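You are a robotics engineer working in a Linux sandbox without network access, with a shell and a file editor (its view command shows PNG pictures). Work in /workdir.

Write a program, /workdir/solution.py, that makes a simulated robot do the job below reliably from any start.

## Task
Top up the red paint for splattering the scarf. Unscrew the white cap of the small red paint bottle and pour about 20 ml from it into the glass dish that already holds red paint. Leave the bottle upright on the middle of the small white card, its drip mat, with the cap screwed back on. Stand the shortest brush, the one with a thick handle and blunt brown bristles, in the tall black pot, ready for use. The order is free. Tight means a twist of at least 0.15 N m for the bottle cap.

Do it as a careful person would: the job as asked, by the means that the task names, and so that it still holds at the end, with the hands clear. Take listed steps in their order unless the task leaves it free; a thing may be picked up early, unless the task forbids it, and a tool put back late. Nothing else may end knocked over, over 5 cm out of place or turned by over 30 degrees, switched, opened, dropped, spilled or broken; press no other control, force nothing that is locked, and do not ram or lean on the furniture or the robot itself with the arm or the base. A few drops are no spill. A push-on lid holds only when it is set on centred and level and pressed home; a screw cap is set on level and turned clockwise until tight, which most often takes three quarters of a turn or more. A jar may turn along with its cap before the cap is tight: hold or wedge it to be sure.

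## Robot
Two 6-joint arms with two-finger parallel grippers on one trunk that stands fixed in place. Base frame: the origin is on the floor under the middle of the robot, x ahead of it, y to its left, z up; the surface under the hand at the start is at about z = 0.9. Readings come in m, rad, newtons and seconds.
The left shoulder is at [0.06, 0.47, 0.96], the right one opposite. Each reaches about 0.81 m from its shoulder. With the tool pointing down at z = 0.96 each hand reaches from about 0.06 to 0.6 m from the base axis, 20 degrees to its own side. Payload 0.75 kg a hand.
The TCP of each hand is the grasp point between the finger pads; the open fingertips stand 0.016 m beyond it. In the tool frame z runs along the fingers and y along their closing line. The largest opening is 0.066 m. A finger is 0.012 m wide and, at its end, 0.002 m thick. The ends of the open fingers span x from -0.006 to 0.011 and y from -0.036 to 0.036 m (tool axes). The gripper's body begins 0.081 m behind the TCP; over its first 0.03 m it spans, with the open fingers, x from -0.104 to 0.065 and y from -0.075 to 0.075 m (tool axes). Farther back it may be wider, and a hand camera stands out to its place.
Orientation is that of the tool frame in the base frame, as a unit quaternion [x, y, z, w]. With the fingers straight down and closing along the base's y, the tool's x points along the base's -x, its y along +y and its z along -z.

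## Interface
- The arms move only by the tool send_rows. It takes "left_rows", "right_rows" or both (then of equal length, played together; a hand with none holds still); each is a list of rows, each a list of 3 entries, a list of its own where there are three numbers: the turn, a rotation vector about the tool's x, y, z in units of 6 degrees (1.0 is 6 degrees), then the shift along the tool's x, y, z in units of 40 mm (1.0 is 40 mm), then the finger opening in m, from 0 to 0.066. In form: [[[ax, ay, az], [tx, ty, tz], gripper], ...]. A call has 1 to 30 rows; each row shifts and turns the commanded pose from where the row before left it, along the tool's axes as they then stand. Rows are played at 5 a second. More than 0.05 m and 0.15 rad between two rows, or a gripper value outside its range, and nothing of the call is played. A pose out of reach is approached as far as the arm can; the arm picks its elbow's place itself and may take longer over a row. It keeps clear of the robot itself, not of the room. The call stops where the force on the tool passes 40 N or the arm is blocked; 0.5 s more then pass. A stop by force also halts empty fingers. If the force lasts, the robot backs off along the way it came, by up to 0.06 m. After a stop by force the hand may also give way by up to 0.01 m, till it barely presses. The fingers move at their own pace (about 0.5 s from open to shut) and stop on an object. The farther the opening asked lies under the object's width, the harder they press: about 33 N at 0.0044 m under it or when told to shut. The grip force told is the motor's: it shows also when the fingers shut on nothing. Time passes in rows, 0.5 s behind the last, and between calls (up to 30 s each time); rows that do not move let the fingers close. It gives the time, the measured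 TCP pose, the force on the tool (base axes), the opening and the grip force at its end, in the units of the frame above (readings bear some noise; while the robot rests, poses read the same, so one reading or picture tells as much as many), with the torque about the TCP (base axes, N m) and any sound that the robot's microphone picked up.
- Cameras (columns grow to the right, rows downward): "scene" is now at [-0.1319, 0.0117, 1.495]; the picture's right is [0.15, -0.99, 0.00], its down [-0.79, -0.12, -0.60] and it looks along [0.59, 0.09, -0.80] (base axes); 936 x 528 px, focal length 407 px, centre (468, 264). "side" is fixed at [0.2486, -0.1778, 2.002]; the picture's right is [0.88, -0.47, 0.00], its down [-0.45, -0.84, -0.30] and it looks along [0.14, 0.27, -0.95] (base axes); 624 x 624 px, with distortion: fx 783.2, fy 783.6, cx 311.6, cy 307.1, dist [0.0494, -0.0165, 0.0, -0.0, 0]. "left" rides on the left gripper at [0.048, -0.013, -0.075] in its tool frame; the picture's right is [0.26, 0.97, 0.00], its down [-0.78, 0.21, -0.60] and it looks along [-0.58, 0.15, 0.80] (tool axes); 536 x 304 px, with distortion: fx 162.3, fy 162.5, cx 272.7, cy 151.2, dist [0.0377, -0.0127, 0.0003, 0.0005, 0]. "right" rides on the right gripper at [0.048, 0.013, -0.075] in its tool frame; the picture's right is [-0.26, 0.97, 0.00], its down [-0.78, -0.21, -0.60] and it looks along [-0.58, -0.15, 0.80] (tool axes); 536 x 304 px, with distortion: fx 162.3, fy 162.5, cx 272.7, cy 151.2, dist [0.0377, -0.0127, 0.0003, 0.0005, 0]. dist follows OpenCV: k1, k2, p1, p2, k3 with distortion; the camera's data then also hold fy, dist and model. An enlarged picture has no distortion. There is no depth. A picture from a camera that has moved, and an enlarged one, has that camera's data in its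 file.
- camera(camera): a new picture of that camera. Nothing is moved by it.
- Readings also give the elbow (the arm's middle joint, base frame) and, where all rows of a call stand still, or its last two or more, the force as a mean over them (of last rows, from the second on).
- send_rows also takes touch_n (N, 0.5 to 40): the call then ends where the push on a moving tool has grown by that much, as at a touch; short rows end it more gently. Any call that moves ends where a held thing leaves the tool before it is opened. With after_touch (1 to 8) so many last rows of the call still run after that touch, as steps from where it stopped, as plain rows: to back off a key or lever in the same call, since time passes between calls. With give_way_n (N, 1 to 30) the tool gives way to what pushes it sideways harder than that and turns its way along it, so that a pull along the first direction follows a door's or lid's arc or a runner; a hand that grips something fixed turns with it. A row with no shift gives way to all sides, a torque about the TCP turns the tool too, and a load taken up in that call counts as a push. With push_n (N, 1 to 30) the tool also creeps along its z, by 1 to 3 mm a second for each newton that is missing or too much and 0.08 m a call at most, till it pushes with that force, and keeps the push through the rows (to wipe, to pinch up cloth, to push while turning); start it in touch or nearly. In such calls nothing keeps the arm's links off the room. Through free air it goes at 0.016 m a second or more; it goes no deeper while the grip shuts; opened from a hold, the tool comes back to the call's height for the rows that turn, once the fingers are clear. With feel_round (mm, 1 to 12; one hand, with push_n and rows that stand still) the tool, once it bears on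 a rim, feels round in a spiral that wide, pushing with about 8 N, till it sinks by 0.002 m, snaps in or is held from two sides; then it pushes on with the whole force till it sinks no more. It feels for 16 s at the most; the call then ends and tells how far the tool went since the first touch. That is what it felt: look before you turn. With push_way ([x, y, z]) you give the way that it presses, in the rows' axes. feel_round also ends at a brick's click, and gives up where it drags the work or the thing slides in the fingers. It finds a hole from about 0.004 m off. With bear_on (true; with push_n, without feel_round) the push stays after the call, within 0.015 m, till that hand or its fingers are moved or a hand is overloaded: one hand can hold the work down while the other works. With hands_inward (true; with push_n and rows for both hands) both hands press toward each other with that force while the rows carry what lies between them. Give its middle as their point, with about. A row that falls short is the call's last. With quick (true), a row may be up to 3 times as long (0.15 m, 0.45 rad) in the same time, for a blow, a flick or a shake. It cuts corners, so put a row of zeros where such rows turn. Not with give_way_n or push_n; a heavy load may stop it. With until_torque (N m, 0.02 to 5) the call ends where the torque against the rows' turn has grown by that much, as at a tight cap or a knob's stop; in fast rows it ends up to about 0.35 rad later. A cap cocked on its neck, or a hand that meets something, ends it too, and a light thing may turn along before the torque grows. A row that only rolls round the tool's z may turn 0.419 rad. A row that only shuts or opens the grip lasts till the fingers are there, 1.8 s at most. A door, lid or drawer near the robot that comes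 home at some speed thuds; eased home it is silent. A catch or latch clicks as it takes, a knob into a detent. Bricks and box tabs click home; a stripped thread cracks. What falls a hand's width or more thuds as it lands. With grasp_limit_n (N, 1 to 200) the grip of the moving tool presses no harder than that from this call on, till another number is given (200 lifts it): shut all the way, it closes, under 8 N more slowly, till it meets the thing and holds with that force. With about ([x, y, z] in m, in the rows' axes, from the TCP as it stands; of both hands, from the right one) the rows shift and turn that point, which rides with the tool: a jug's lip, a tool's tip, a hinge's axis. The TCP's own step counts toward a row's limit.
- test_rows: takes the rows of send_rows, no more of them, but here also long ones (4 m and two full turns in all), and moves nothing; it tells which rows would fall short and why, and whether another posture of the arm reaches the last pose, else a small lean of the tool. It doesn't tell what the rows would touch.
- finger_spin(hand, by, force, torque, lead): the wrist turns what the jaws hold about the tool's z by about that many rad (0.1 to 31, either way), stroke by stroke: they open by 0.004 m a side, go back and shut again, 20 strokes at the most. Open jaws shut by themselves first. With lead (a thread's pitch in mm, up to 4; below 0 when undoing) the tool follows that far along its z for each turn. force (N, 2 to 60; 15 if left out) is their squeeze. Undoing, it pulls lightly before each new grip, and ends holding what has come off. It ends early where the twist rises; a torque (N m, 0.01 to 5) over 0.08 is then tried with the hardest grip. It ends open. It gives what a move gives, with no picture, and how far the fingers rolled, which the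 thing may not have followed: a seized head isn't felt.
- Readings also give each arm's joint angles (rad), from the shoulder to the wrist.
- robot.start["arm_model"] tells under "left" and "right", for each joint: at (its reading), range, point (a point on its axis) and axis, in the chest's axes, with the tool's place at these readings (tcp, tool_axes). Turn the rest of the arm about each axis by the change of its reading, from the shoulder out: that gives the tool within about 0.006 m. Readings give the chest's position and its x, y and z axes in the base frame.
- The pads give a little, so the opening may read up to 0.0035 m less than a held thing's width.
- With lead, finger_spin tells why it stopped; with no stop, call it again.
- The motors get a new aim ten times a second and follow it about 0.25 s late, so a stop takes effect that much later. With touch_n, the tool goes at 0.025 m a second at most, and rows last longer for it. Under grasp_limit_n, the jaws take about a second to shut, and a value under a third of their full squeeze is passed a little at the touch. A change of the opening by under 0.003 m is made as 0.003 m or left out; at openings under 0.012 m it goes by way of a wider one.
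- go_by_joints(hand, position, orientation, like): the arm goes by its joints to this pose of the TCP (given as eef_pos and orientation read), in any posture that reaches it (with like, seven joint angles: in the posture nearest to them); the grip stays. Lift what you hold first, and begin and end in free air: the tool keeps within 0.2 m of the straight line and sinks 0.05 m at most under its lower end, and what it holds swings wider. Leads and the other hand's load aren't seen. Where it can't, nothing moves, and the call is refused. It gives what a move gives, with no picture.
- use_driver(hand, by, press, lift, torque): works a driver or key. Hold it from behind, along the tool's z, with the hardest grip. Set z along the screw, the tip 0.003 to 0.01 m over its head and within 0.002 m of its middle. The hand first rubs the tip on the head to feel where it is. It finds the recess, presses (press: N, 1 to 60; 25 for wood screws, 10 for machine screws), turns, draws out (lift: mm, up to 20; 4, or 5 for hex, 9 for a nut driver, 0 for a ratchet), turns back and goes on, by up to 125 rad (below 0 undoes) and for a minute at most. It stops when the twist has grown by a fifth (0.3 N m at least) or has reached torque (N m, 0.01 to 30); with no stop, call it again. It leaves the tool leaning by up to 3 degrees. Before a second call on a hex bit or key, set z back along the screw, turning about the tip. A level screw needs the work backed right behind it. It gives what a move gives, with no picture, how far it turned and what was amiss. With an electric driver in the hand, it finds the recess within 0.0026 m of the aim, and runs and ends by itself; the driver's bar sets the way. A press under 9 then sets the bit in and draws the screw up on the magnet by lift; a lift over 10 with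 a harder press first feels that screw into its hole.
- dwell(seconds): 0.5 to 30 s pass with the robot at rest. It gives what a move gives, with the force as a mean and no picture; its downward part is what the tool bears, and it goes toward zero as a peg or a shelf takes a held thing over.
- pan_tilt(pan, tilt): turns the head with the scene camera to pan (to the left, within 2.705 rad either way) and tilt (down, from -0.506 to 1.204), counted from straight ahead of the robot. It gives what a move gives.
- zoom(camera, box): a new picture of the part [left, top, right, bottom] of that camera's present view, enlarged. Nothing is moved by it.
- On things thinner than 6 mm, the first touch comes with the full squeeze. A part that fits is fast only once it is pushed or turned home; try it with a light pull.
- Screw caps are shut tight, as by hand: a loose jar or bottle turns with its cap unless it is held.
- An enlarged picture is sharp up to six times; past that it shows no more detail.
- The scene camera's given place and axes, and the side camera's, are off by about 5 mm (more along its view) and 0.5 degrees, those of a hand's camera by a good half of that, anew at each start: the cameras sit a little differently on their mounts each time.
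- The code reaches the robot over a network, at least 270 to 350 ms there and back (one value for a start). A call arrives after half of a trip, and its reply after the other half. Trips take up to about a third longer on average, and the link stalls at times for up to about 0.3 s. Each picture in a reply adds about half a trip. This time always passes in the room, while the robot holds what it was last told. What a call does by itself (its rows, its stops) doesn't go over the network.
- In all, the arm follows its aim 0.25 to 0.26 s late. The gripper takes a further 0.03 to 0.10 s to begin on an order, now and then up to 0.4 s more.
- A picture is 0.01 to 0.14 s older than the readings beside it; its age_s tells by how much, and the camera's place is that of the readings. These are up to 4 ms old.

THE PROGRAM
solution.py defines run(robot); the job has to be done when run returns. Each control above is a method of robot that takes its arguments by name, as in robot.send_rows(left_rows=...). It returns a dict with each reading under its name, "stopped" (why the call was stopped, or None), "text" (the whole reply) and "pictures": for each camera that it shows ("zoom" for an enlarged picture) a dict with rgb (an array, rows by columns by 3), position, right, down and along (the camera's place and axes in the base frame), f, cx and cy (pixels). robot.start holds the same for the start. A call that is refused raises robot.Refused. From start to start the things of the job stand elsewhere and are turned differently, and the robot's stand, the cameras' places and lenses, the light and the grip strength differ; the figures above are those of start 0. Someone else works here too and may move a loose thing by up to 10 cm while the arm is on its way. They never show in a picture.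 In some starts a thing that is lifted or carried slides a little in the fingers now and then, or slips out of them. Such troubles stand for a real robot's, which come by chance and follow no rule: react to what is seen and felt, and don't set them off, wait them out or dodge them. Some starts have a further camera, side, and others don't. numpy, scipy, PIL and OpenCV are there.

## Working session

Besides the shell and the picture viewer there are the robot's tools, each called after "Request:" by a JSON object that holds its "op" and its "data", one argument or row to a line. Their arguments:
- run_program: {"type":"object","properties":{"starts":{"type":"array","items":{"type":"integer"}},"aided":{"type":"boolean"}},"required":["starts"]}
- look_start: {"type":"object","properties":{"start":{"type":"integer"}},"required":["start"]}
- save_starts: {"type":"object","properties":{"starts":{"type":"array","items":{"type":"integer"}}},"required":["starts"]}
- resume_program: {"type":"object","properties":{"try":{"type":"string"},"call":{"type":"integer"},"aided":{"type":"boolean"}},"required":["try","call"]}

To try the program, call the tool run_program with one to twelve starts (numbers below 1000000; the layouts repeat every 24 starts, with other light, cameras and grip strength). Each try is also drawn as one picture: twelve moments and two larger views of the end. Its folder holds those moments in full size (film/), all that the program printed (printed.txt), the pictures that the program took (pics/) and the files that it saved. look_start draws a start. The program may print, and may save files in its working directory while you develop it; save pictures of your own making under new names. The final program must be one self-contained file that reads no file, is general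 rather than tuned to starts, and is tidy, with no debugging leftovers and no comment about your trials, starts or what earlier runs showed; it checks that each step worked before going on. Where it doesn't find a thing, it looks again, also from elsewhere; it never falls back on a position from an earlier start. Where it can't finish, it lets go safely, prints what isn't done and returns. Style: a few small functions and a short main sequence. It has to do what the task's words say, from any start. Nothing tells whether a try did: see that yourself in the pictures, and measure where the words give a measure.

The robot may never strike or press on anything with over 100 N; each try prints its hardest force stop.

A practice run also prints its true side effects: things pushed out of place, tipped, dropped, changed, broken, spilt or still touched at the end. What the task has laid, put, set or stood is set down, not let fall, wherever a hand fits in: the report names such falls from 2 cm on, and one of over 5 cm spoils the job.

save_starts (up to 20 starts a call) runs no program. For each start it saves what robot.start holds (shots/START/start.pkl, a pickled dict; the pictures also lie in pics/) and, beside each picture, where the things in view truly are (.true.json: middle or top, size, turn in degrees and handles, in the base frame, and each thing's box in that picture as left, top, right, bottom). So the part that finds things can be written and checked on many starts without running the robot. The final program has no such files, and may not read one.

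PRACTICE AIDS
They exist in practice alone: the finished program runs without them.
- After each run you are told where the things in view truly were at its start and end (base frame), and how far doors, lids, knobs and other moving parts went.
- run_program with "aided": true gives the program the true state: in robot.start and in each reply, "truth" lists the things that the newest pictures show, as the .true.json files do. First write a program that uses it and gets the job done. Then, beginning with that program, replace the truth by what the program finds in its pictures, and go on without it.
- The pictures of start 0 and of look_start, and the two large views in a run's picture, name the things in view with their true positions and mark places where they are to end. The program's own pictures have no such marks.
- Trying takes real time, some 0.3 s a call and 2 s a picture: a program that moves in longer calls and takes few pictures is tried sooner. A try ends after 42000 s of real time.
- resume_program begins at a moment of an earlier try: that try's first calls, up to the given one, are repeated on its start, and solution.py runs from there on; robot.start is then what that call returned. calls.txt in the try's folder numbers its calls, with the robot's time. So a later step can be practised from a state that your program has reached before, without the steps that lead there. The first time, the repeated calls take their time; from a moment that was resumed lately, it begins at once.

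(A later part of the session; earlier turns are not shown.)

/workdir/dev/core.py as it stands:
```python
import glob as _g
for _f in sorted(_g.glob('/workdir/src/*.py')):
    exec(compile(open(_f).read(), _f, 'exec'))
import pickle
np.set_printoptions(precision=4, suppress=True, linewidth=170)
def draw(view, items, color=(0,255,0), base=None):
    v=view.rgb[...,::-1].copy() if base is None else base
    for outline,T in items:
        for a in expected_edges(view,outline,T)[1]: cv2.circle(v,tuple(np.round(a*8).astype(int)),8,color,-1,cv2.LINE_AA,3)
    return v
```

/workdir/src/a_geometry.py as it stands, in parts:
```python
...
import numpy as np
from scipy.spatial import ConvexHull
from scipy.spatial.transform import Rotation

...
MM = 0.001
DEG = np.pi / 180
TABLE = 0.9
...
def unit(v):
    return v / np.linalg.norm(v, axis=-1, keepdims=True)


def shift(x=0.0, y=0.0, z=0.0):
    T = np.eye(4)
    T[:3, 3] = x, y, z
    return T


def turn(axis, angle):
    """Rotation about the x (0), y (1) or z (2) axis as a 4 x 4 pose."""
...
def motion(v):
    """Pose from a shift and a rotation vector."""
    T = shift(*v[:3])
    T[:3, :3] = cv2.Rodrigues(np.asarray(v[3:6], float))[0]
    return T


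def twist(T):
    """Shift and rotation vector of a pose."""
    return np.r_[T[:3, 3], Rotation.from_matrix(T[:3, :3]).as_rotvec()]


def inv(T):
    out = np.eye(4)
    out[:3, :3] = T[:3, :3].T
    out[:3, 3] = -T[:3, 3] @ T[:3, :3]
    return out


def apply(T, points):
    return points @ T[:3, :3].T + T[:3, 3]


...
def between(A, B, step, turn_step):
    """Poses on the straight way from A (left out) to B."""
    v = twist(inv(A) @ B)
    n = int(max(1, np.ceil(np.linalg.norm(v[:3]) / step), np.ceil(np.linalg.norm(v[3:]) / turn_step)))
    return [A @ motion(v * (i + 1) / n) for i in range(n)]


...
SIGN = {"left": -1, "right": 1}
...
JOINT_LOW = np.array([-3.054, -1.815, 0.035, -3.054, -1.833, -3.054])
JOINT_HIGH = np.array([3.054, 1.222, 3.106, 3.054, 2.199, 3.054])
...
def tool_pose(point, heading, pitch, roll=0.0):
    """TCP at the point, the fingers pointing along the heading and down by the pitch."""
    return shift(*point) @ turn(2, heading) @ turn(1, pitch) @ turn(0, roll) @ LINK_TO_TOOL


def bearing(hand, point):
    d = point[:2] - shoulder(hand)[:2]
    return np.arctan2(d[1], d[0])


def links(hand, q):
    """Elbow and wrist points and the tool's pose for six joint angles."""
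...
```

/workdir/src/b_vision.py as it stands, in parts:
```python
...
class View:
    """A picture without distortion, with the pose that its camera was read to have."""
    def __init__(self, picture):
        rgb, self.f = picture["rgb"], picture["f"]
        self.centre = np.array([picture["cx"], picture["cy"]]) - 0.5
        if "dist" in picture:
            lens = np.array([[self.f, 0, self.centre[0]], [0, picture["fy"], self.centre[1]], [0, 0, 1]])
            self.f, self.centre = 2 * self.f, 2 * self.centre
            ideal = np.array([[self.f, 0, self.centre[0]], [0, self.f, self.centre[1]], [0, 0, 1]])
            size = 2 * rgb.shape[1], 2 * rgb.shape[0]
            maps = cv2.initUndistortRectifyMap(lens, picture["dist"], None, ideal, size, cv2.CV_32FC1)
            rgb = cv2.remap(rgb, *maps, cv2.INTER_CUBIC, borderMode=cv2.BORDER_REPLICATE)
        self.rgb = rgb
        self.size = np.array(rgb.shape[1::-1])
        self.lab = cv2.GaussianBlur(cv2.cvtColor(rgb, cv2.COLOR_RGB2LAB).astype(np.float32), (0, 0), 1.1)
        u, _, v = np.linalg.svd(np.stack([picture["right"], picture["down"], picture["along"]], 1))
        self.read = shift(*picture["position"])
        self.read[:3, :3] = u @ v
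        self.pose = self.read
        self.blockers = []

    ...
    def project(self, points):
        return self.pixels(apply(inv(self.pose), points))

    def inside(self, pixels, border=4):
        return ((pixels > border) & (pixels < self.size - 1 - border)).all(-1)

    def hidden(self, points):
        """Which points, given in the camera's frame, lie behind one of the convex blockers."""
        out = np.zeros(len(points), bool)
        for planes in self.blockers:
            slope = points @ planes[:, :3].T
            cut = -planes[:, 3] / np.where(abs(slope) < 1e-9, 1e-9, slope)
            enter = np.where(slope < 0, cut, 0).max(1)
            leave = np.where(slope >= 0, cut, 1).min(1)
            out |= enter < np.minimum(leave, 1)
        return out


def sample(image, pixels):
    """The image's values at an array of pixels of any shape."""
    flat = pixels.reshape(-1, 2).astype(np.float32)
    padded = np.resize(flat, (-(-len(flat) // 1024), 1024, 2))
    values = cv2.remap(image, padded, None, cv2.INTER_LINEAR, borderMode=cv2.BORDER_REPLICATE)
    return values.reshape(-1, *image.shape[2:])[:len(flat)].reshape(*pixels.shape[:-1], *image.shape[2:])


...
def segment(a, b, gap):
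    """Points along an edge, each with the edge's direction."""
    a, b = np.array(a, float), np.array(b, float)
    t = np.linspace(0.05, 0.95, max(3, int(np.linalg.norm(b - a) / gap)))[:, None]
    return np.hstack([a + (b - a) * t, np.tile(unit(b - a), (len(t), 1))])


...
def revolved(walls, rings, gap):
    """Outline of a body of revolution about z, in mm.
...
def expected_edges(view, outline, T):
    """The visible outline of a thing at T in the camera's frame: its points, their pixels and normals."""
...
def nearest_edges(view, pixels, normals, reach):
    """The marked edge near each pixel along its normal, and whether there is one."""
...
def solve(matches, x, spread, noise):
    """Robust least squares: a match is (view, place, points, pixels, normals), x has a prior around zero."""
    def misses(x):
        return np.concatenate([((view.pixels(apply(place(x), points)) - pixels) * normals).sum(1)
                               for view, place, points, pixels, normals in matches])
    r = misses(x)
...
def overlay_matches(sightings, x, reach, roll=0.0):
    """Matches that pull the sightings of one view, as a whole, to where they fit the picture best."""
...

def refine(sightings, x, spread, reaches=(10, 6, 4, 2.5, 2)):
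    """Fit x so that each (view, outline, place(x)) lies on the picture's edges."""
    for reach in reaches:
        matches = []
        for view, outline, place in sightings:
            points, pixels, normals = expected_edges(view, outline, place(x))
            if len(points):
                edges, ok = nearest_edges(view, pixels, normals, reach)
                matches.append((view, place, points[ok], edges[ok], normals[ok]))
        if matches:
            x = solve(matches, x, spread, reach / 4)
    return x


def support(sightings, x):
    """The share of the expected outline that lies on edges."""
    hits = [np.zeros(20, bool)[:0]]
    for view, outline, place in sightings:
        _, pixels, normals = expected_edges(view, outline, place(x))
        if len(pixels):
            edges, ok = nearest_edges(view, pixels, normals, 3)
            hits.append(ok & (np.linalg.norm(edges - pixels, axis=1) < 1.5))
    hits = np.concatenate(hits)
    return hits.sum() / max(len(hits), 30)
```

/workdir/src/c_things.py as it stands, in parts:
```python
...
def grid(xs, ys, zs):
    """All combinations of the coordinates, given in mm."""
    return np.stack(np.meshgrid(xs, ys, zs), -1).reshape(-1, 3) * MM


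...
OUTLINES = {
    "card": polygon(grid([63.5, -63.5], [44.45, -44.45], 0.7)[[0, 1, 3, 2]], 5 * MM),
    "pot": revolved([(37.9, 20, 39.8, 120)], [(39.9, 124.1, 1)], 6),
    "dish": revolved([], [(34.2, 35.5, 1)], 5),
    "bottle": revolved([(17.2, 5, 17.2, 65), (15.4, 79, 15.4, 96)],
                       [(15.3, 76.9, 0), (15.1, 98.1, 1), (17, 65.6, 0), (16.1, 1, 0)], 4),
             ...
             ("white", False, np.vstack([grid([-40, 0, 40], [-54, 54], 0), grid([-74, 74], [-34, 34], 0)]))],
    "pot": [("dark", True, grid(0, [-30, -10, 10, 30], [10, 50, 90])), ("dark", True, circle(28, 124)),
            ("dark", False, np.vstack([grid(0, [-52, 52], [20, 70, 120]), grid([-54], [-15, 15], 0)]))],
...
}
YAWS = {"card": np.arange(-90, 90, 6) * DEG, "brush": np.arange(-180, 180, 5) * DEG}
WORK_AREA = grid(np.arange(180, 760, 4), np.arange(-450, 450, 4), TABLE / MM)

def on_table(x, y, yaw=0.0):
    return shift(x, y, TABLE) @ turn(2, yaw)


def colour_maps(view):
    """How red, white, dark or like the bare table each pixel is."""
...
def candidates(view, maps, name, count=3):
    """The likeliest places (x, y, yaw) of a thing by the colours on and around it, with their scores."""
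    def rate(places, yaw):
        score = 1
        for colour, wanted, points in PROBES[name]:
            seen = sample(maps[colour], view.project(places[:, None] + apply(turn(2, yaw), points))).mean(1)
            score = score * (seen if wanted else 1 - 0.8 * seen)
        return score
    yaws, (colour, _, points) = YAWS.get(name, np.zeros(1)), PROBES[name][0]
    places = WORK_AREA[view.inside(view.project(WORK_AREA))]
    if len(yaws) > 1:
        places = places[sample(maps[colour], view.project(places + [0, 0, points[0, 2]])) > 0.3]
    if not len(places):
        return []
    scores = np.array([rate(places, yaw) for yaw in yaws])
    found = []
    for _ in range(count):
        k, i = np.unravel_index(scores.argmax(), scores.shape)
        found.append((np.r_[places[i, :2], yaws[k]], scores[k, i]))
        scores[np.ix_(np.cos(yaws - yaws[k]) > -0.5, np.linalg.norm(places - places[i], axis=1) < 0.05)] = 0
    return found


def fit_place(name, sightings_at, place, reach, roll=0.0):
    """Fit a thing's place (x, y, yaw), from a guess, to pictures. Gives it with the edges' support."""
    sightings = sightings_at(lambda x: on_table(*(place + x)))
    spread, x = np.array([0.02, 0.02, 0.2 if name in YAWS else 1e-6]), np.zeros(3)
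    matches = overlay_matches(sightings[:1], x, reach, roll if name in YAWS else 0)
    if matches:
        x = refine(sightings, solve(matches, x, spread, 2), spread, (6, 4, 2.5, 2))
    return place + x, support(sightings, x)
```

```bash
cd /workdir; python - <<'E'
s=open('src/b_vision.py').read()
a=s.index('    def hidden('); b=s.index('def sample(')
s=s[:a]+'''    def hidden(self, points):
        """Which points, given in the camera's frame, lie behind one of the blocking balls."""
        centres, radii = self.blockers[:, :3], self.blockers[:, 3]
        along = unit(points) @ centres.T
        near = (centres ** 2).sum(1) - along ** 2 < radii ** 2
        return (near & (along > 0) & (along < np.linalg.norm(points, axis=1)[:, None])).any(1)


'''+s[b:]
s=s.replace("self.blockers = []","self.blockers = np.zeros((0, 4))")
s=s.replace("hits = [np.zeros(20, bool)[:0]]","hits = [np.zeros(0, bool)]")
open('src/b_vision.py','w').write(s)
s=open('src/a_geometry.py').read()
s=s.replace("from scipy.spatial import ConvexHull\n","")
open('src/a_geometry.py','w').write(s)
E
cat > src/d_arm.py <<'E'
# ---------------------------------------------------------------- the arms

OPEN = 0.066
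FRICTION = np.array([0.0025, 0.015, 0.008, 0.003, 0.0035, 0.003])


class Trouble(Exception):
    """A step did not work out."""


def balls(points, radius):
    return np.c_[points, np.full(len(points), radius * MM)]


def carry(T, spheres):
    return np.c_[apply(T, spheres[:, :3]), spheres[:, 3]]


def finger_balls():
    """One finger, on the +y side of a shut gripper, as balls in the tool's frame."""
    parts = []
    for z in (13.5, 10.5, 7, 3, -1.5, -7, -13, -20, -29, -39, -51, -64):
        low, high, inner, radius = (np.interp(-z, [-16, 42, 58], v)
                                    for v in ([-3, -24, -29], [11, 29, 29], [0, 4, 5], [2, 12, 13]))
        parts.append(balls(grid(np.linspace(low + radius, high - radius, 4), inner + radius, z), radius))
    return np.vstack(parts)


FINGER = finger_balls()
GRIPPER_BODY = np.vstack([
    balls(grid([-7, 7], np.linspace(-63, 63, 9), -90), 17),
    balls(grid([-98, -74], [-12, 12], [-107, -125]), 16),
    balls(grid([-50, -30], 0, -124), 20),
    balls(grid([30, 53], [-13, 13], -87), 15),
    balls(grid(0, 0, [-135, -165, -200]), 38)])


def hand_balls(opening):
    finger = FINGER + [0, opening / 2, 0, 0]
    return np.vstack([finger, finger * [1, -1, 1, 1], GRIPPER_BODY])


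class Arm:
    """One arm. Its joints q are as read; its poses are true ones, as far as its error is known."""

    def __init__(self, robot, hand):
        self.robot, self.hand = robot, hand
        self.error = np.zeros(15)
        self.grip, self.load = OPEN, np.zeros((0, 4))
        self.lag, self.q = np.zeros(6), np.zeros(6)
        self.note(robot.start)
        self.lag[:] = 0

    def note(self, reply, aimed=None):
        """Take in a reply's readings. The lag is how far friction holds the joints behind their aim."""
        q = np.delete(reply[self.hand + "_joint angles"], 2)
        self.lag = np.clip((self.q + self.lag if aimed is None else aimed) - q, -FRICTION, FRICTION)
        self.q, self.opening = q, reply[self.hand + "_opening"]
        self.read = shift(*reply[self.hand + "_eef_pos"])
        self.read[:3, :3] = Rotation.from_quat(reply[self.hand + "_orientation"]).as_matrix()
        return reply

    def pose_at(self, q):
        return shift(*self.error[6:9]) @ links(self.hand, q + self.error[:6])[2]

    @property
    def pose(self):
        return self.pose_at(self.q) @ inv(links(self.hand, self.q)[2]) @ self.read

    def camera_pose(self, q, read, error):
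        """Where the hand's camera truly is, given its read pose, joint offsets, base shift and mount error."""
        true = shift(*error[6:9]) @ links(self.hand, q + error[:6])[2]
        return true @ inv(links(self.hand, q)[2]) @ read @ motion(error[9:])

    def postures(self, T):
        return [q - self.error[:6] for q in postures(self.hand, shift(*-self.error[6:9]) @ T)]

    def follow(self, poses, q=None):
        """Joint angles along the poses, without a jump, or None."""
        path = [self.q if q is None else q]
        for T in poses:
            near = [q for q in self.postures(T) if abs(q - path[-1]).max() < 0.6]
            if not near:
                return None
            path.append(near[0])
        return path[1:]

    def balls(self, q=None, opening=None, load=None):
        """The hand, its load and the forearm as balls (x, y, z, radius)."""
        elbow, wrist, T = links(self.hand, (self.q if q is None else q) + self.error[:6])
        hand = np.vstack([hand_balls(self.opening if opening is None else opening), self.load if load is None else load])
        return np.vstack([carry(T, hand), balls(np.linspace(wrist, elbow, 7)[1:], 40)]) + np.r_[self.error[6:9], 0]

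    def send(self, rows, aimed=None, **options):
        return self.note(self.robot.send_rows(**{self.hand + "_rows": rows}, **options), aimed)

    def still(self, rows=1, **options):
        return self.send([[[0, 0, 0], [0, 0, 0], self.grip]] * rows, **options)

    def play(self, path, boost=1.0, **options):
        """Go through the joint angles, a row each, aiming ahead of them by the joints' friction."""
        for first in range(0, len(path), 30):
            rows, q, lag = [], self.q, self.lag
            aim = links(self.hand, q + lag)[2]
            part = path[first:first + 30]
            for i, step in enumerate(part):
                ahead = part[min(i + 2, len(part) - 1)] - q
                lag = lag + boost * np.clip(abs(ahead) / 0.002 - 0.5, 0, 1) * (FRICTION * np.sign(ahead) - lag)
                q, last, aim = step, aim, links(self.hand, step + lag)[2]
                v = twist(inv(last) @ aim)
                v /= max(1, np.linalg.norm(v[:3]) / 0.049, np.linalg.norm(v[3:]) / 0.149)
                aim = last @ motion(v)
                rows.append([(v[3:] / (6 * DEG)).tolist(), (v[:3] / 0.04).tolist(), self.grip])
            reply = self.send(rows, q + lag, **options)
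            if reply["stopped"]:
                return reply["stopped"]
        return None

    def line(self, goal, step=0.01, tolerance=1 * MM, **options):
        """Move straight to a pose and close in on it. Gives the reason if the move was stopped."""
        path = self.follow(between(self.pose, goal, step, 6 * step))
        if path is None:
            raise Trouble(f"the {self.hand} arm cannot follow a straight way")
        return self.play(path, **options) or self.settle(goal, tolerance)

    def settle(self, goal, tolerance=1 * MM):
        for _ in range(6):
            miss = twist(inv(self.pose) @ goal)
            if np.linalg.norm(miss[:3]) < tolerance and np.linalg.norm(miss[3:]) < 8 * tolerance:
                break
            stopped = self.play(self.follow([goal]) or [], boost=0.7)
            if stopped:
                return stopped
        return None

    def set_grip(self, opening, force=200):
        self.grip = opening
        self.still(2, grasp_limit_n=force)


E
cat > src/e_cell.py <<'E'
# ---------------------------------------------------------------- the work place

CYLINDERS = {"pot": (0.041, 0.126), "dish": (0.035, 0.037), "bottle": (0.018, 0.1)}
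LANDMARKS = ("card", "pot", "dish", "bottle")
CLUTTER_HEIGHT = 0.17
HEAD_SPREAD = np.array([0.005, 0.005, 0.008, 0.012, 0.012, 0.012])
ARM_SPREAD = np.r_[np.array([1, 0.5, 0.5, 2.5, 2, 3]) * DEG, np.array([6, 3, 3, 2, 2, 3.5]) * MM, [0.25 * DEG] * 3]


def gaps(spheres, cylinders):
    """Distances between balls and upright cylinders (x, y, radius, top)."""
    side = np.linalg.norm(spheres[:, None, :2] - cylinders[:, :2], axis=2) - cylinders[:, 2]
    over = spheres[:, 2:3] - cylinders[:, 3]
    return np.where((side > 0) & (over > 0), np.hypot(side, over), np.maximum(side, over)) - spheres[:, 3:]


def ball_gap(a, b):
    return (cdist(a[:, :3], b[:, :3]) - a[:, 3:] - b[:, 3]).min()


class Cell:
    """The robot and what it knows about the table."""

    def __init__(self, robot):
        self.robot, self.rng = robot, np.random.default_rng(1)
        self.left, self.right = self.arms = Arm(robot, "left"), Arm(robot, "right")
        self.head = np.zeros(6)
        self.places, self.clutter, self.edge = {}, np.zeros((0, 4)), 0.15
        self.camera = None

    def other(self, arm):
        return self.right if arm is self.left else self.left

    def aim_head(self, pan, tilt):
        self.robot.pan_tilt(pan=pan, tilt=tilt)
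        self.camera = View(self.robot.camera(camera="scene")["pictures"]["scene"])

    def block(self, view, arms):
        view.blockers = carry(inv(view.pose), np.vstack([arm.balls()[:, :4] for arm in arms])) + [0, 0, 0, 2 * MM]
        return view

    def zoom(self, point, radius):
        """An enlarged scene picture of what lies within the radius of a point."""
        self.camera.pose = self.camera.read @ motion(self.head)
        middle = self.camera.project(np.array(point, float))
        half = self.camera.f * radius / np.linalg.norm(point - self.camera.pose[:3, 3])
        half = np.minimum(max(half, 45) * np.array([1.77, 1]), self.camera.size / 2)
        middle = np.clip(middle, half, self.camera.size - half)
        box = np.r_[middle - half, middle + half].round().astype(int).tolist()
        view = View(self.robot.zoom(camera="scene", box=box)["pictures"]["zoom"])
        view.pose = view.read @ motion(self.head)
        return self.block(view, self.arms)

    def snapshot(self, arm):
        """A picture from a hand's camera."""
        arm.note(self.robot.dwell(seconds=0.5))
        view = View(self.robot.camera(camera=arm.hand)["pictures"][arm.hand])
        view.pose = arm.camera_pose(arm.q, view.read, arm.error)
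        self.block(view, self.arms)
        view.blockers = view.blockers[view.blockers[:, 2] > view.blockers[:, 3] + 5 * MM]
        return view

    def obstacles(self, without=()):
        """The table and the things on it as upright cylinders."""
        found = [[self.edge + 100, 0, 100, TABLE]]
        for name, place in self.places.items():
            if name in CYLINDERS and name not in without:
                found.append([*place[:2], CYLINDERS[name][0], TABLE + CYLINDERS[name][1]])
            elif name == "brush" and name not in without:
                spine = apply(on_table(*place), grid(np.linspace(-68, 68, 9), 0, 16))
                found.extend([x, y, 0.009, z] for x, y, z in spine)
        return np.vstack([found, self.clutter])

    def room(self, arm, without=(), **shape):
        """A function that tells the arm's clearance from everything else at given joint angles."""
        cylinders, others = self.obstacles(without), self.other(arm).balls()

        def clearance(q):
            spheres = arm.balls(q, **shape)
            return min(gaps(spheres, cylinders).min(), ball_gap(spheres, others))
        return clearance

    def route(self, arm, goal, without=(), margin=0.025):
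        """Joint angles, a row apart, on a free way to the goal: direct, or else by raised or random postures."""
        clearance = self.room(arm, without)

        def leg(a, b):
            n = int(np.ceil(max(abs(b - a) @ [0.7, 0.7, 0.45, 0.15, 0.2, 0] / 0.04, abs(b - a).sum() / 0.13, 1)))
            return list(np.linspace(a, b, n + 1)[1:])

        def raised(q):
            return q + self.rng.normal([0, -0.2, -0.1, 0, 0, 0], [0.15, 0.25, 0.25, 0.3, 0.3, 0.3])
        ends = [(arm.pose_at(q)[:3, 3], clearance(q)) for q in (arm.q, goal)]

        def free(q):
            point = arm.pose_at(q)[:3, 3]
            need = min(margin, *(max(gap, 0) * 0.8 + 0.1 * np.linalg.norm(point - end) - 2 * MM for end, gap in ends))
            return (q > JOINT_LOW).all() and (q < JOINT_HIGH).all() and q[2] > 0.4 and point[0] > 0.1 and clearance(q) > need
        for attempt in range(300):
            vias = [[], [raised((arm.q + goal) / 2)], [raised(arm.q), raised(goal)]][attempt and 1 + attempt % 2]
            stops = [arm.q, *vias, goal]
            path = [q for a, b in zip(stops, stops[1:]) for q in leg(a, b)]
            if all(free(q) for q in vias + path[::4] + path):
                return path
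        raise Trouble(f"the {arm.hand} arm finds no free way")

    def travel(self, arm, goal, without=()):
        """Take the arm to the joint angles through free air."""
        if arm.play(self.route(arm, goal, without)):
            raise Trouble(f"the {arm.hand} arm was stopped on its way")

    def park(self, *arms):
        for arm in arms or self.arms:
            goal = min(arm.postures(tool_pose([0.25, -0.5 * SIGN[arm.hand], 1.16], 0, np.pi / 2)), key=lambda q: abs(q[3]))
            if abs(goal - arm.q).max() > 0.15:
                self.travel(arm, goal)


def fit_seen(name, views, place, reach, roll=6 * DEG):
    """Fit a thing's place (x, y, yaw), from a guess, to pictures. Gives it with the edges' support."""
    sightings = [(view, OUTLINES[name], lambda x, view=view: inv(view.pose) @ on_table(*(place + x))) for view in views]
    spread, x = np.array([0.02, 0.02, 0.2 if name in YAWS else 1e-6]), np.zeros(3)
    matches = overlay_matches(sightings[:1], x, reach, roll if name in YAWS else 0)
    if matches:
        x = refine(sightings, solve(matches, x, spread, 2), spread, (6, 4, 2.5, 2))
    return place + x, support(sightings, x)


def close_up(cell, name, place):
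    return cell.zoom(np.r_[place[:2], TABLE + CYLINDERS.get(name, (0, 0))[1] / 2], 0.095)


def search(cell, view, maps, name):
    """The place of a thing in a scene picture, confirmed by its outline in an enlarged one, or None."""
    found, best, zooms = None, 0.33, []
    for guess, score in candidates(view, maps, name):
        if score > best:
            if not zooms or np.linalg.norm(guess[:2] - zooms[-1][0][:2]) > 0.03:
                zooms.append((guess, close_up(cell, name, guess)))
            place, held = fit_seen(name, [zooms[-1][1]], guess, 40)
            if score * held > best:
                found, best = place, score * held
    return found


def survey(cell, names):
    """Find the things anew with the scene camera."""
    view = cell.zoom([0.47, -0.03, TABLE], 0.33)
    maps = colour_maps(view)
    for name in names:
        place = search(cell, view, maps, name)
        if place is None:
            raise Trouble(f"the {name} was not found")
        cell.places[name] = place


# ---------------------------------------------------------------- calibration

def lookouts(cell, arm, count):
    """Well spread postures high over the table from which the hand's camera sees the landmarks."""
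    camera = View(cell.robot.start["pictures"][arm.hand])
    mount = inv(Arm(cell.robot, arm.hand).read) @ camera.read
    camera.blockers = carry(inv(mount), hand_balls(OPEN)[:2 * len(FINGER)]) + [0, 0, 0, 8 * MM]
    marks = np.array([[*cell.places[name][:2], TABLE] for name in LANDMARKS])
    good = []
    for _ in range(20000):
        point = cell.rng.uniform([0.2, -0.3, 1.06], [0.5, 0.3, 1.2])
        heading, pitch, roll = cell.rng.uniform([-0.7, 0.3, -3], [0.7, 1.7, 3])
        T = tool_pose(point, bearing(arm.hand, point) + heading, pitch, roll)
        seen = apply(inv(T @ mount), marks)
        shows = (seen[:, 2] > 0) & camera.inside(camera.pixels(seen), 60) & ~camera.hidden(seen)
        if shows[0] and shows.sum() >= 3 and seen[0, 2] < 0.33 and apply(T, GRIPPER_BODY[:, :3])[:, 2].min() > 1.08:
            good += [q for q in arm.postures(T) if q[4] > 0.25 and abs(q[3]) < 1.4 and q[2] > 0.9]
        if len(good) >= 40:
            break
    good, chosen = np.array(good), []
    for _ in range(min(count, len(good))):
        apart = cdist(good * [1, 1, 1, 1, 1, 0.5], np.array(chosen or [good.mean(0)]) * [1, 1, 1, 1, 1, 0.5]).min(1)
        chosen.append(good[apart.argmax()])
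    return sorted(chosen, key=lambda q: q[5])


def adjust(cell, zooms, shots):
    """Fit the errors of the head and the arms and the landmarks' places to all pictures at once."""
    first = {name: 36 + 3 * i for i, name in enumerate(LANDMARKS)}
    spread = np.r_[HEAD_SPREAD, ARM_SPREAD, ARM_SPREAD, [0.05, 0.05, 0.1], [0.05, 0.05, 1e-6] * 3]
    x = np.r_[cell.head, cell.left.error, cell.right.error, np.zeros(12)]

    def sighting(view, name, camera):
        return view, OUTLINES[name], lambda x: inv(camera(x)) @ on_table(*cell.places[name] + x[first[name]:][:3])
    sightings = [sighting(view, name, lambda x, view=view: view.read @ motion(x[:6])) for name, view in zooms.items()]
    matches = edge_matches(sightings, x, 4)
    for arm, q, view in shots:
        at = 6 + 15 * cell.arms.index(arm)
        rough = [sighting(view, name, lambda x, view=view: view.read @ motion(x[:6])) for name in zooms]
        seen = [sighting(view, name, lambda x, a=arm, q=q, view=view, at=at: a.camera_pose(q, view.read, x[at:at + 15]))
                for name in zooms]
        alone = [(view, outline, lambda y, place=place: place(np.r_[y, x[6:]])) for _, outline, place in rough]
        loose, y = np.array([0.008] * 3 + [0.04] * 3), np.zeros(6)
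        y = refine(alone, solve(overlay_matches(alone, y, 50, 7 * DEG), y, loose * [0.3, 0.3, 0.3, 1, 1, 1], 2), loose)
        if support(alone, y) > 0.35:
            matches += [(view, s[2], *m[2:]) for s, m in zip(seen, edge_matches(alone, y, 3))]
            sightings += seen
    for noise in (10, 3, 1):
        x = solve(matches, x, spread, noise)
    x = refine(sightings, x, spread, (6, 4, 2.5, 2))
    cell.head, cell.left.error, cell.right.error = x[:6], x[6:21], x[21:36]
    fit = support(sightings, x)
    for name in zooms:
        cell.places[name] = cell.places[name] + x[first[name]:][:3]
    return fit


def calibrate(cell):
    zooms = {name: close_up(cell, name, cell.places[name]) for name in LANDMARKS}
    adjust(cell, zooms, [])
    shots = []
    for arm in cell.arms:
        for q in lookouts(cell, arm, 6):
            cell.travel(arm, q)
            view = cell.snapshot(arm)
            shots.append((arm, arm.q, view))
        cell.park(arm)
    cell.debug = zooms, shots, dict(cell.places), cell.head.copy()
    return adjust(cell, zooms, shots)


E
python - <<'E'
s=open('/workdir/src/b_vision.py').read()
a=s.index('def refine('); b=s.index('def support(')
s=s[:a]+'''def edge_matches(sightings, x, reach):
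    """For each (view, outline, place(x)) the match of its outline with the picture's edges within reach."""
    matches = []
    for view, outline, place in sightings:
        points, pixels, normals = expected_edges(view, outline, place(x))
        edges, ok = nearest_edges(view, pixels, normals, reach) if len(points) else (pixels, slice(0))
        matches.append((view, place, points[ok], edges[ok], normals[ok]))
    return matches


def refine(sightings, x, spread, reaches=(10, 6, 4, 2.5, 2)):
    """Fit x so that the sightings lie on the pictures' edges."""
    for reach in reaches:
        x = solve(edge_matches(sightings, x, reach), x, spread, reach / 4)
    return x


'''+s[b:]
s=s.replace('''        return np.concatenate([((view.pixels(apply(place(x), points)) - pixels) * normals).sum(1)
                               for view, place, points, pixels, normals in matches])''','''        return np.concatenate([[0]] + [((view.pixels(apply(place(x), points)) - pixels) * normals).sum(1)
                                       for view, place, points, pixels, normals in matches if len(points)])''')
open('/workdir/src/b_vision.py','w').write(s)
s=open('/workdir/src/c_things.py').read()
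s=s[:s.index('def fit_place')]
open('/workdir/src/c_things.py','w').write(s)
s=open('/workdir/src/a_geometry.py').read()
s=s.replace("from scipy.spatial.transform","from scipy.spatial.distance import cdist\nfrom scipy.spatial.transform")
open('/workdir/src/a_geometry.py','w').write(s)
E
cat >> dev/core.py <<'E'
import time as _time
NM={'card':'blank gift card','pot':'brush pot','dish':'red paint dish','bottle':'paint bottle','brush':'stencil brush'}
class Tap:
    """counts calls, keeps the newest truth"""
    def __init__(s,robot,n=0): s._r=robot; s.n=n; s.start=robot.start; s.Refused=robot.Refused; s.truth={}; s.last=None; s._t(robot.start)
    def _t(s,r):
        seen=set()
        for t in r.get('truth',[]):
            if t['name'] not in seen: s.truth[t['name']]=t; seen.add(t['name'])
    def __getattr__(s,k):
        if k.startswith('_'): raise AttributeError(k)
        f=getattr(s._r,k)
        def g(**kw):
            s.n+=1; r=f(**kw); s._t(r); s.last=r
            if r.get('stopped'): print(f'   [{s.n}] {k} stopped:',str(r['stopped'])[:200])
            return r
        return g
def save(cell,name):
    r=cell.robot; cell.robot=cell.left.robot=cell.right.robot=None
    pickle.dump((cell,r.n,r.truth),open(name+'.pkl','wb')); cell.robot=cell.left.robot=cell.right.robot=r
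    print('== checkpoint',name,'call',r.n)
def load(robot,path):
    cell,n,truth=pickle.load(open(path,'rb'))
    if robot is not None:
        r=Tap(robot,n); r.truth={**truth,**r.truth}; cell.robot=cell.left.robot=cell.right.robot=r
    return cell
def errs(cell):
    return {n:((p[:2]-cell.robot.truth[NM[n]]['centre'][:2])*1e3).round(1).tolist() for n,p in cell.places.items() if NM[n] in cell.robot.truth}
E
cat > solution.py <<'E'
import sys; sys.path.insert(0,'/workdir/dev')
from core import *
import time
def run(robot):
    robot=Tap(robot); cell=Cell(robot); t=time.process_time()
    cell.park(); cell.aim_head(0,.75)
    survey(cell,OUTLINES); print(errs(cell),time.process_time()-t)
    print('fit',calibrate(cell),time.process_time()-t); print(errs(cell))
    survey(cell,['brush']);print(errs(cell))
    for a in cell.arms: print(a.error[:6]/DEG,a.error[6:12]*1e3)
    save(cell,'cal')
E
```

```text
(no output)
```

Request:
{"op": "run_program", "data": {
  "starts": [1,3],
  "aided": true
}}

```text
start 1: the program ran to its end; ended at 174 s after 63 calls; force stops 0; side effects: none; picture: runs/011_start1/film.png
truly, at the start (base frame, m): paint bottle middle [0.501, -0.1, 0.948], turned -90.0 degrees; red paint dish middle [0.369, 0.02, 0.918], turned -17.0 degrees; blank gift card middle [0.425, -0.09, 0.9], turned 0.0 degrees; stencil brush middle [0.336, -0.234, 0.907], turned -80.0 degrees; brush pot middle [0.443, -0.308, 0.962], turned 169.0 degrees; bottle cap middle [0.502, -0.1, 0.988], turned -90.0 degrees; yellow paint dish middle [0.631, -0.262, 0.918], turned 70.0 degrees
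truly, at the end (base frame, m): paint bottle middle [0.501, -0.1, 0.948], turned -90.0 degrees; red paint dish middle [0.369, 0.02, 0.918], turned -17.0 degrees; blank gift card middle [0.425, -0.09, 0.9], turned 0.0 degrees; stencil brush middle [0.336, -0.234, 0.907], turned -80.0 degrees; brush pot middle [0.443, -0.308, 0.962], turned 169.0 degrees
{'card': [-0.6, 8.6], 'pot': [0.7, 11.4], 'dish': [-1.3, 7.1], 'bottle': [-0.6, 9.6], 'brush': [1.3, 9.9]} 2.0707020199999997
fit 0.8631510837916532 10.274110377
{'card': [2.2, -0.2], 'pot': [2.4, -0.3], 'dish': [2.8, -0.0], 'bottle': [3.7, -0.7], 'brush': [1.3, 9.9]}
{'card': [2.2, -0.2], 'pot': [2.4, -0.3], 'dish': [2.8, -0.0], 'bottle': [3.7, -0.7], 'brush': [1.9, 1.3]}
[ 0.9569 -0.105  -0.1697 -2.3467 -2.2335 -4.9994] [-4.2971 -2.0466 -2.4257 -0.9407 -3.0977  0.7681]
[ 0.6199  0.4764 -0.2128 -2.5181  1.4086 -2.3527] [ 4.7336  2.2879  0.1643 -1.7913 -1.0459 -3.25  ]
== checkpoint cal call 63

start 3: the program ran to its end; ended at 179 s after 65 calls; force stops 0; side effects: none; picture: runs/011_start3/film.png
truly, at the start (base frame, m): paint bottle middle [0.501, 0.1, 0.948], turned -90.0 degrees; red paint dish middle [0.508, 0.249, 0.918], turned 75.0 degrees; blank gift card middle [0.425, 0.11, 0.9], turned 0.0 degrees; stencil brush middle [0.385, -0.101, 0.907], turned 84.0 degrees; brush pot middle [0.485, -0.062, 0.962], turned 82.0 degrees; test sheet middle [0.66, 0.46, 0.9], its own corners [[0.56, 0.612, 0.9], [0.55, 0.315, 0.9], [0.76, 0.308, 0.9], [0.77, 0.605, 0.902]], 100% lying open
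truly, at the end (base frame, m): paint bottle middle [0.501, 0.1, 0.948], turned -90.0 degrees; red paint dish middle [0.508, 0.249, 0.918], turned 75.0 degrees; blank gift card middle [0.425, 0.11, 0.9], turned 0.0 degrees; stencil brush middle [0.385, -0.101, 0.907], turned 84.0 degrees; brush pot middle [0.485, -0.062, 0.962], turned 82.0 degrees
{'card': [-4.3, -0.7], 'pot': [-3.9, -1.2], 'dish': [-3.2, -0.5], 'bottle': [-2.5, -0.9], 'brush': [-5.3, -1.4]} 2.051790839
fit 0.8407534246575342 9.325639768
{'card': [-0.9, -8.5], 'pot': [-1.5, -8.7], 'dish': [0.8, -10.1], 'bottle': [0.2, -9.0], 'brush': [-5.3, -1.4]}
{'card': [-0.9, -8.5], 'pot': [-1.5, -8.7], 'dish': [0.8, -10.1], 'bottle': [0.2, -9.0], 'brush': [-3.0, -8.2]}
[-0.3545 -0.1965 -0.3514  2.968  -1.2355 -0.4671] [-2.0467 -1.5922 -1.611  -0.9875 -1.4875  0.7775]
[ 0.8629  0.5057  0.2052 -4.6776  0.7958 -2.3476] [-0.2088  0.9407 -0.2816 -0.5515  3.0536  2.1971]
== checkpoint cal call 65
```

```bash
cd /workdir; python - <<'E'
s=open('src/c_things.py').read()
s=s.replace('''    "pot": revolved(''','''    "table edge": lambda eye: np.vstack([segment([0, -0.3, z], [0, 0.3, z], 5 * MM) for z in (0, -0.04)]),
    "pot": revolved(''',1)
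s=s.replace('''    "pot": [("dark"''','''    "table edge": [("bare", True, grid([8, 25], [-300, -150, 0, 150, 300], 0)),
                   ("bare", False, grid([-6, -25], [-300, -150, 0, 150, 300], -40))],
    "pot": [("dark"''',1)
s=s.replace('YAWS = {"card"','YAWS = {"table edge": np.arange(-15, 16) * DEG, "card"')
s=s.replace('''def on_table(x, y, yaw=0.0):
    return shift(x, y, TABLE) @ turn(2, yaw)


''','')
s=s.replace("found.append((np.r_[places[i, :2], yaws[k]], scores[k, i]))","found.append((shift(*places[i]) @ turn(2, yaws[k]), scores[k, i]))")
s=s.replace("The likeliest places (x, y, yaw) of","The likeliest poses of")
open('src/c_things.py','w').write(s)

s=open('src/e_cell.py').read()
s=s.replace("self.places, self.clutter, self.edge = {}, np.zeros((0, 4)), 0.15",'self.places, self.clutter = {"table edge": shift(0.15, 0, TABLE)}, np.zeros((0, 4))')
a=s.index('        found = [[self.edge'); b=s.index('        return np.vstack([found, self.clutter])')
s=s[:a]+'''        found = [[*(self.places["table edge"] @ shift(100))[:2, 3], 100, TABLE]]
        for name, place in self.places.items():
            if name in CYLINDERS and name not in without:
                found.append([*place[:2, 3], CYLINDERS[name][0], TABLE + CYLINDERS[name][1]])
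            elif name == "brush" and name not in without:
                found.extend([x, y, 0.009, z] for x, y, z in apply(place, grid(np.linspace(-68, 68, 9), 0, 16)))
'''+s[b:]
a=s.index('def fit_seen('); b=s.index('# ---------------------------------------------------------------- calibration')
s=s[:a]+'''def fit_pose(outline, views, guess, spread, reach, pivot=np.eye(4)):
    """Fit a thing's pose to pictures, letting it shift and turn about the pivot. Gives it with the edges' support."""
    def pose(x):
        return guess @ pivot @ motion(x) @ inv(pivot)
    sightings = [(view, outline, lambda x, view=view: inv(view.pose) @ pose(x)) for view in views]
    x, roll = np.zeros(6), min(max(spread[3:]), 8 * DEG)
    matches = [m for sighting in sightings for m in overlay_matches([sighting], x, reach, roll)]
    x = refine(sightings, solve(matches, x, spread, 2), spread, (6, 4, 2.5, 2))
    return pose(x), support(sightings, x)


def on_table(name):
    """How freely a thing that rests on the table may shift and turn in a fit."""
    return np.array([0.02, 0.02, 1e-6, 1e-6, 1e-6, 0.2 if name in YAWS else 1e-6])


def close_up(cell, name, place):
    return cell.zoom(place[:3, 3] + UP * CYLINDERS.get(name, (0, 0))[1] / 2, 0.095)


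def search(cell, view, maps, name):
    """The pose of a thing in a scene picture, confirmed by its outline in an enlarged one, or None."""
    found, best, zooms = None, 0.33, []
    for guess, score in candidates(view, maps, name):
        if score > best:
            if not zooms or np.linalg.norm((guess - zooms[-1][0])[:2, 3]) > 0.03:
                zooms.append((guess, close_up(cell, name, guess)))
            place, held = fit_pose(OUTLINES[name], [zooms[-1][1]], guess, on_table(name), 40)
            if score * held > best:
                found, best = place, score * held
    return found


def find_clutter(cell, view, maps):
    """Whatever else stands on the table, as tall thin cylinders."""
    known = [np.c_[np.tile([x, y], (5, 1)), np.linspace(TABLE, top, 5), [radius + 0.015] * 5]
             for x, y, radius, top in cell.obstacles()[1:]]
    view.blockers = np.vstack([view.blockers, carry(inv(view.pose), np.vstack(known))])
    points = apply(inv(view.pose), WORK_AREA)
    odd = sample(np.maximum(maps["bare"], maps["white"]), view.pixels(points)) < 0.4
    odd &= view.inside(view.pixels(points)) & (apply(inv(cell.places["table edge"]), WORK_AREA)[:, 0] > 0.02)
    odd[odd] = ~view.hidden(points[odd] * 1.1)
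    odd = odd.reshape(-1, len(np.unique(WORK_AREA[:, 0]))).astype(np.uint8)
    odd = cv2.erode(odd, np.ones((4, 4), np.uint8))[::3, ::3] > 0
    spots = WORK_AREA.reshape(-1, len(np.unique(WORK_AREA[:, 0])), 3)[::3, ::3][odd]
    return np.c_[spots[:, :2], np.tile([0.012, TABLE + CLUTTER_HEIGHT], (len(spots), 1))]


def survey(cell, names):
    """Find the things anew with the scene camera."""
    view = cell.zoom([0.47, -0.03, TABLE], 0.33)
    maps = colour_maps(view)
    for name in names:
        place = search(cell, view, maps, name)
        if place is None:
            raise Trouble(f"the {name} was not found")
        cell.places[name] = place
    cell.clutter = np.zeros((0, 4))
    cell.clutter = find_clutter(cell, view, maps)
    cell.mid = view


'''+s[b:]
s=s.replace("marks = np.array([[*cell.places[name][:2], TABLE] for name in LANDMARKS])","marks = np.array([cell.places[name][:3, 3] for name in LANDMARKS])")
s=s.replace('''    def sighting(view, name, camera):
        return view, OUTLINES[name], lambda x: inv(camera(x)) @ on_table(*cell.places[name] + x[first[name]:][:3])
''','''    def place(name, x):
        dx, dy, yaw = x[first[name]:][:3]
        return cell.places[name] @ shift(dx, dy) @ turn(2, yaw)

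    def sighting(view, name, camera):
        return view, OUTLINES[name], lambda x: inv(camera(x)) @ place(name, x)
''')
s=s.replace("cell.places[name] = cell.places[name] + x[first[name]:][:3]","cell.places[name] = place(name, x)")
s=s.replace("lambda y, place=place: place(np.r_[y, x[6:]])) for _, outline, place in rough]","lambda y, pose=pose: pose(np.r_[y, x[6:]])) for _, outline, pose in rough]")
open('src/e_cell.py','w').write(s)
s=open('dev/core.py').read()
s=s.replace("(p[:2]-cell.robot.truth[NM[n]]['centre'][:2])","(p[:2,3]-cell.robot.truth[NM[n]]['centre'][:2])").replace("if NM[n] in cell","if NM.get(n) in cell")
open('dev/core.py','w').write(s)
E
cat > solution.py <<'E'
import sys; sys.path.insert(0,'/workdir/dev')
from core import *
import time
def run(robot):
    robot=Tap(robot); cell=Cell(robot); t=time.process_time()
    cell.park(); cell.aim_head(0,.75)
    survey(cell,OUTLINES)
    print('fit',round(calibrate(cell),2),round(time.process_time()-t))
    survey(cell,OUTLINES);print(errs(cell)); E=cell.places['table edge']; print('edge',twist(E), len(cell.clutter))
    save(cell,'cal')
E
```

```text
(no output)
```

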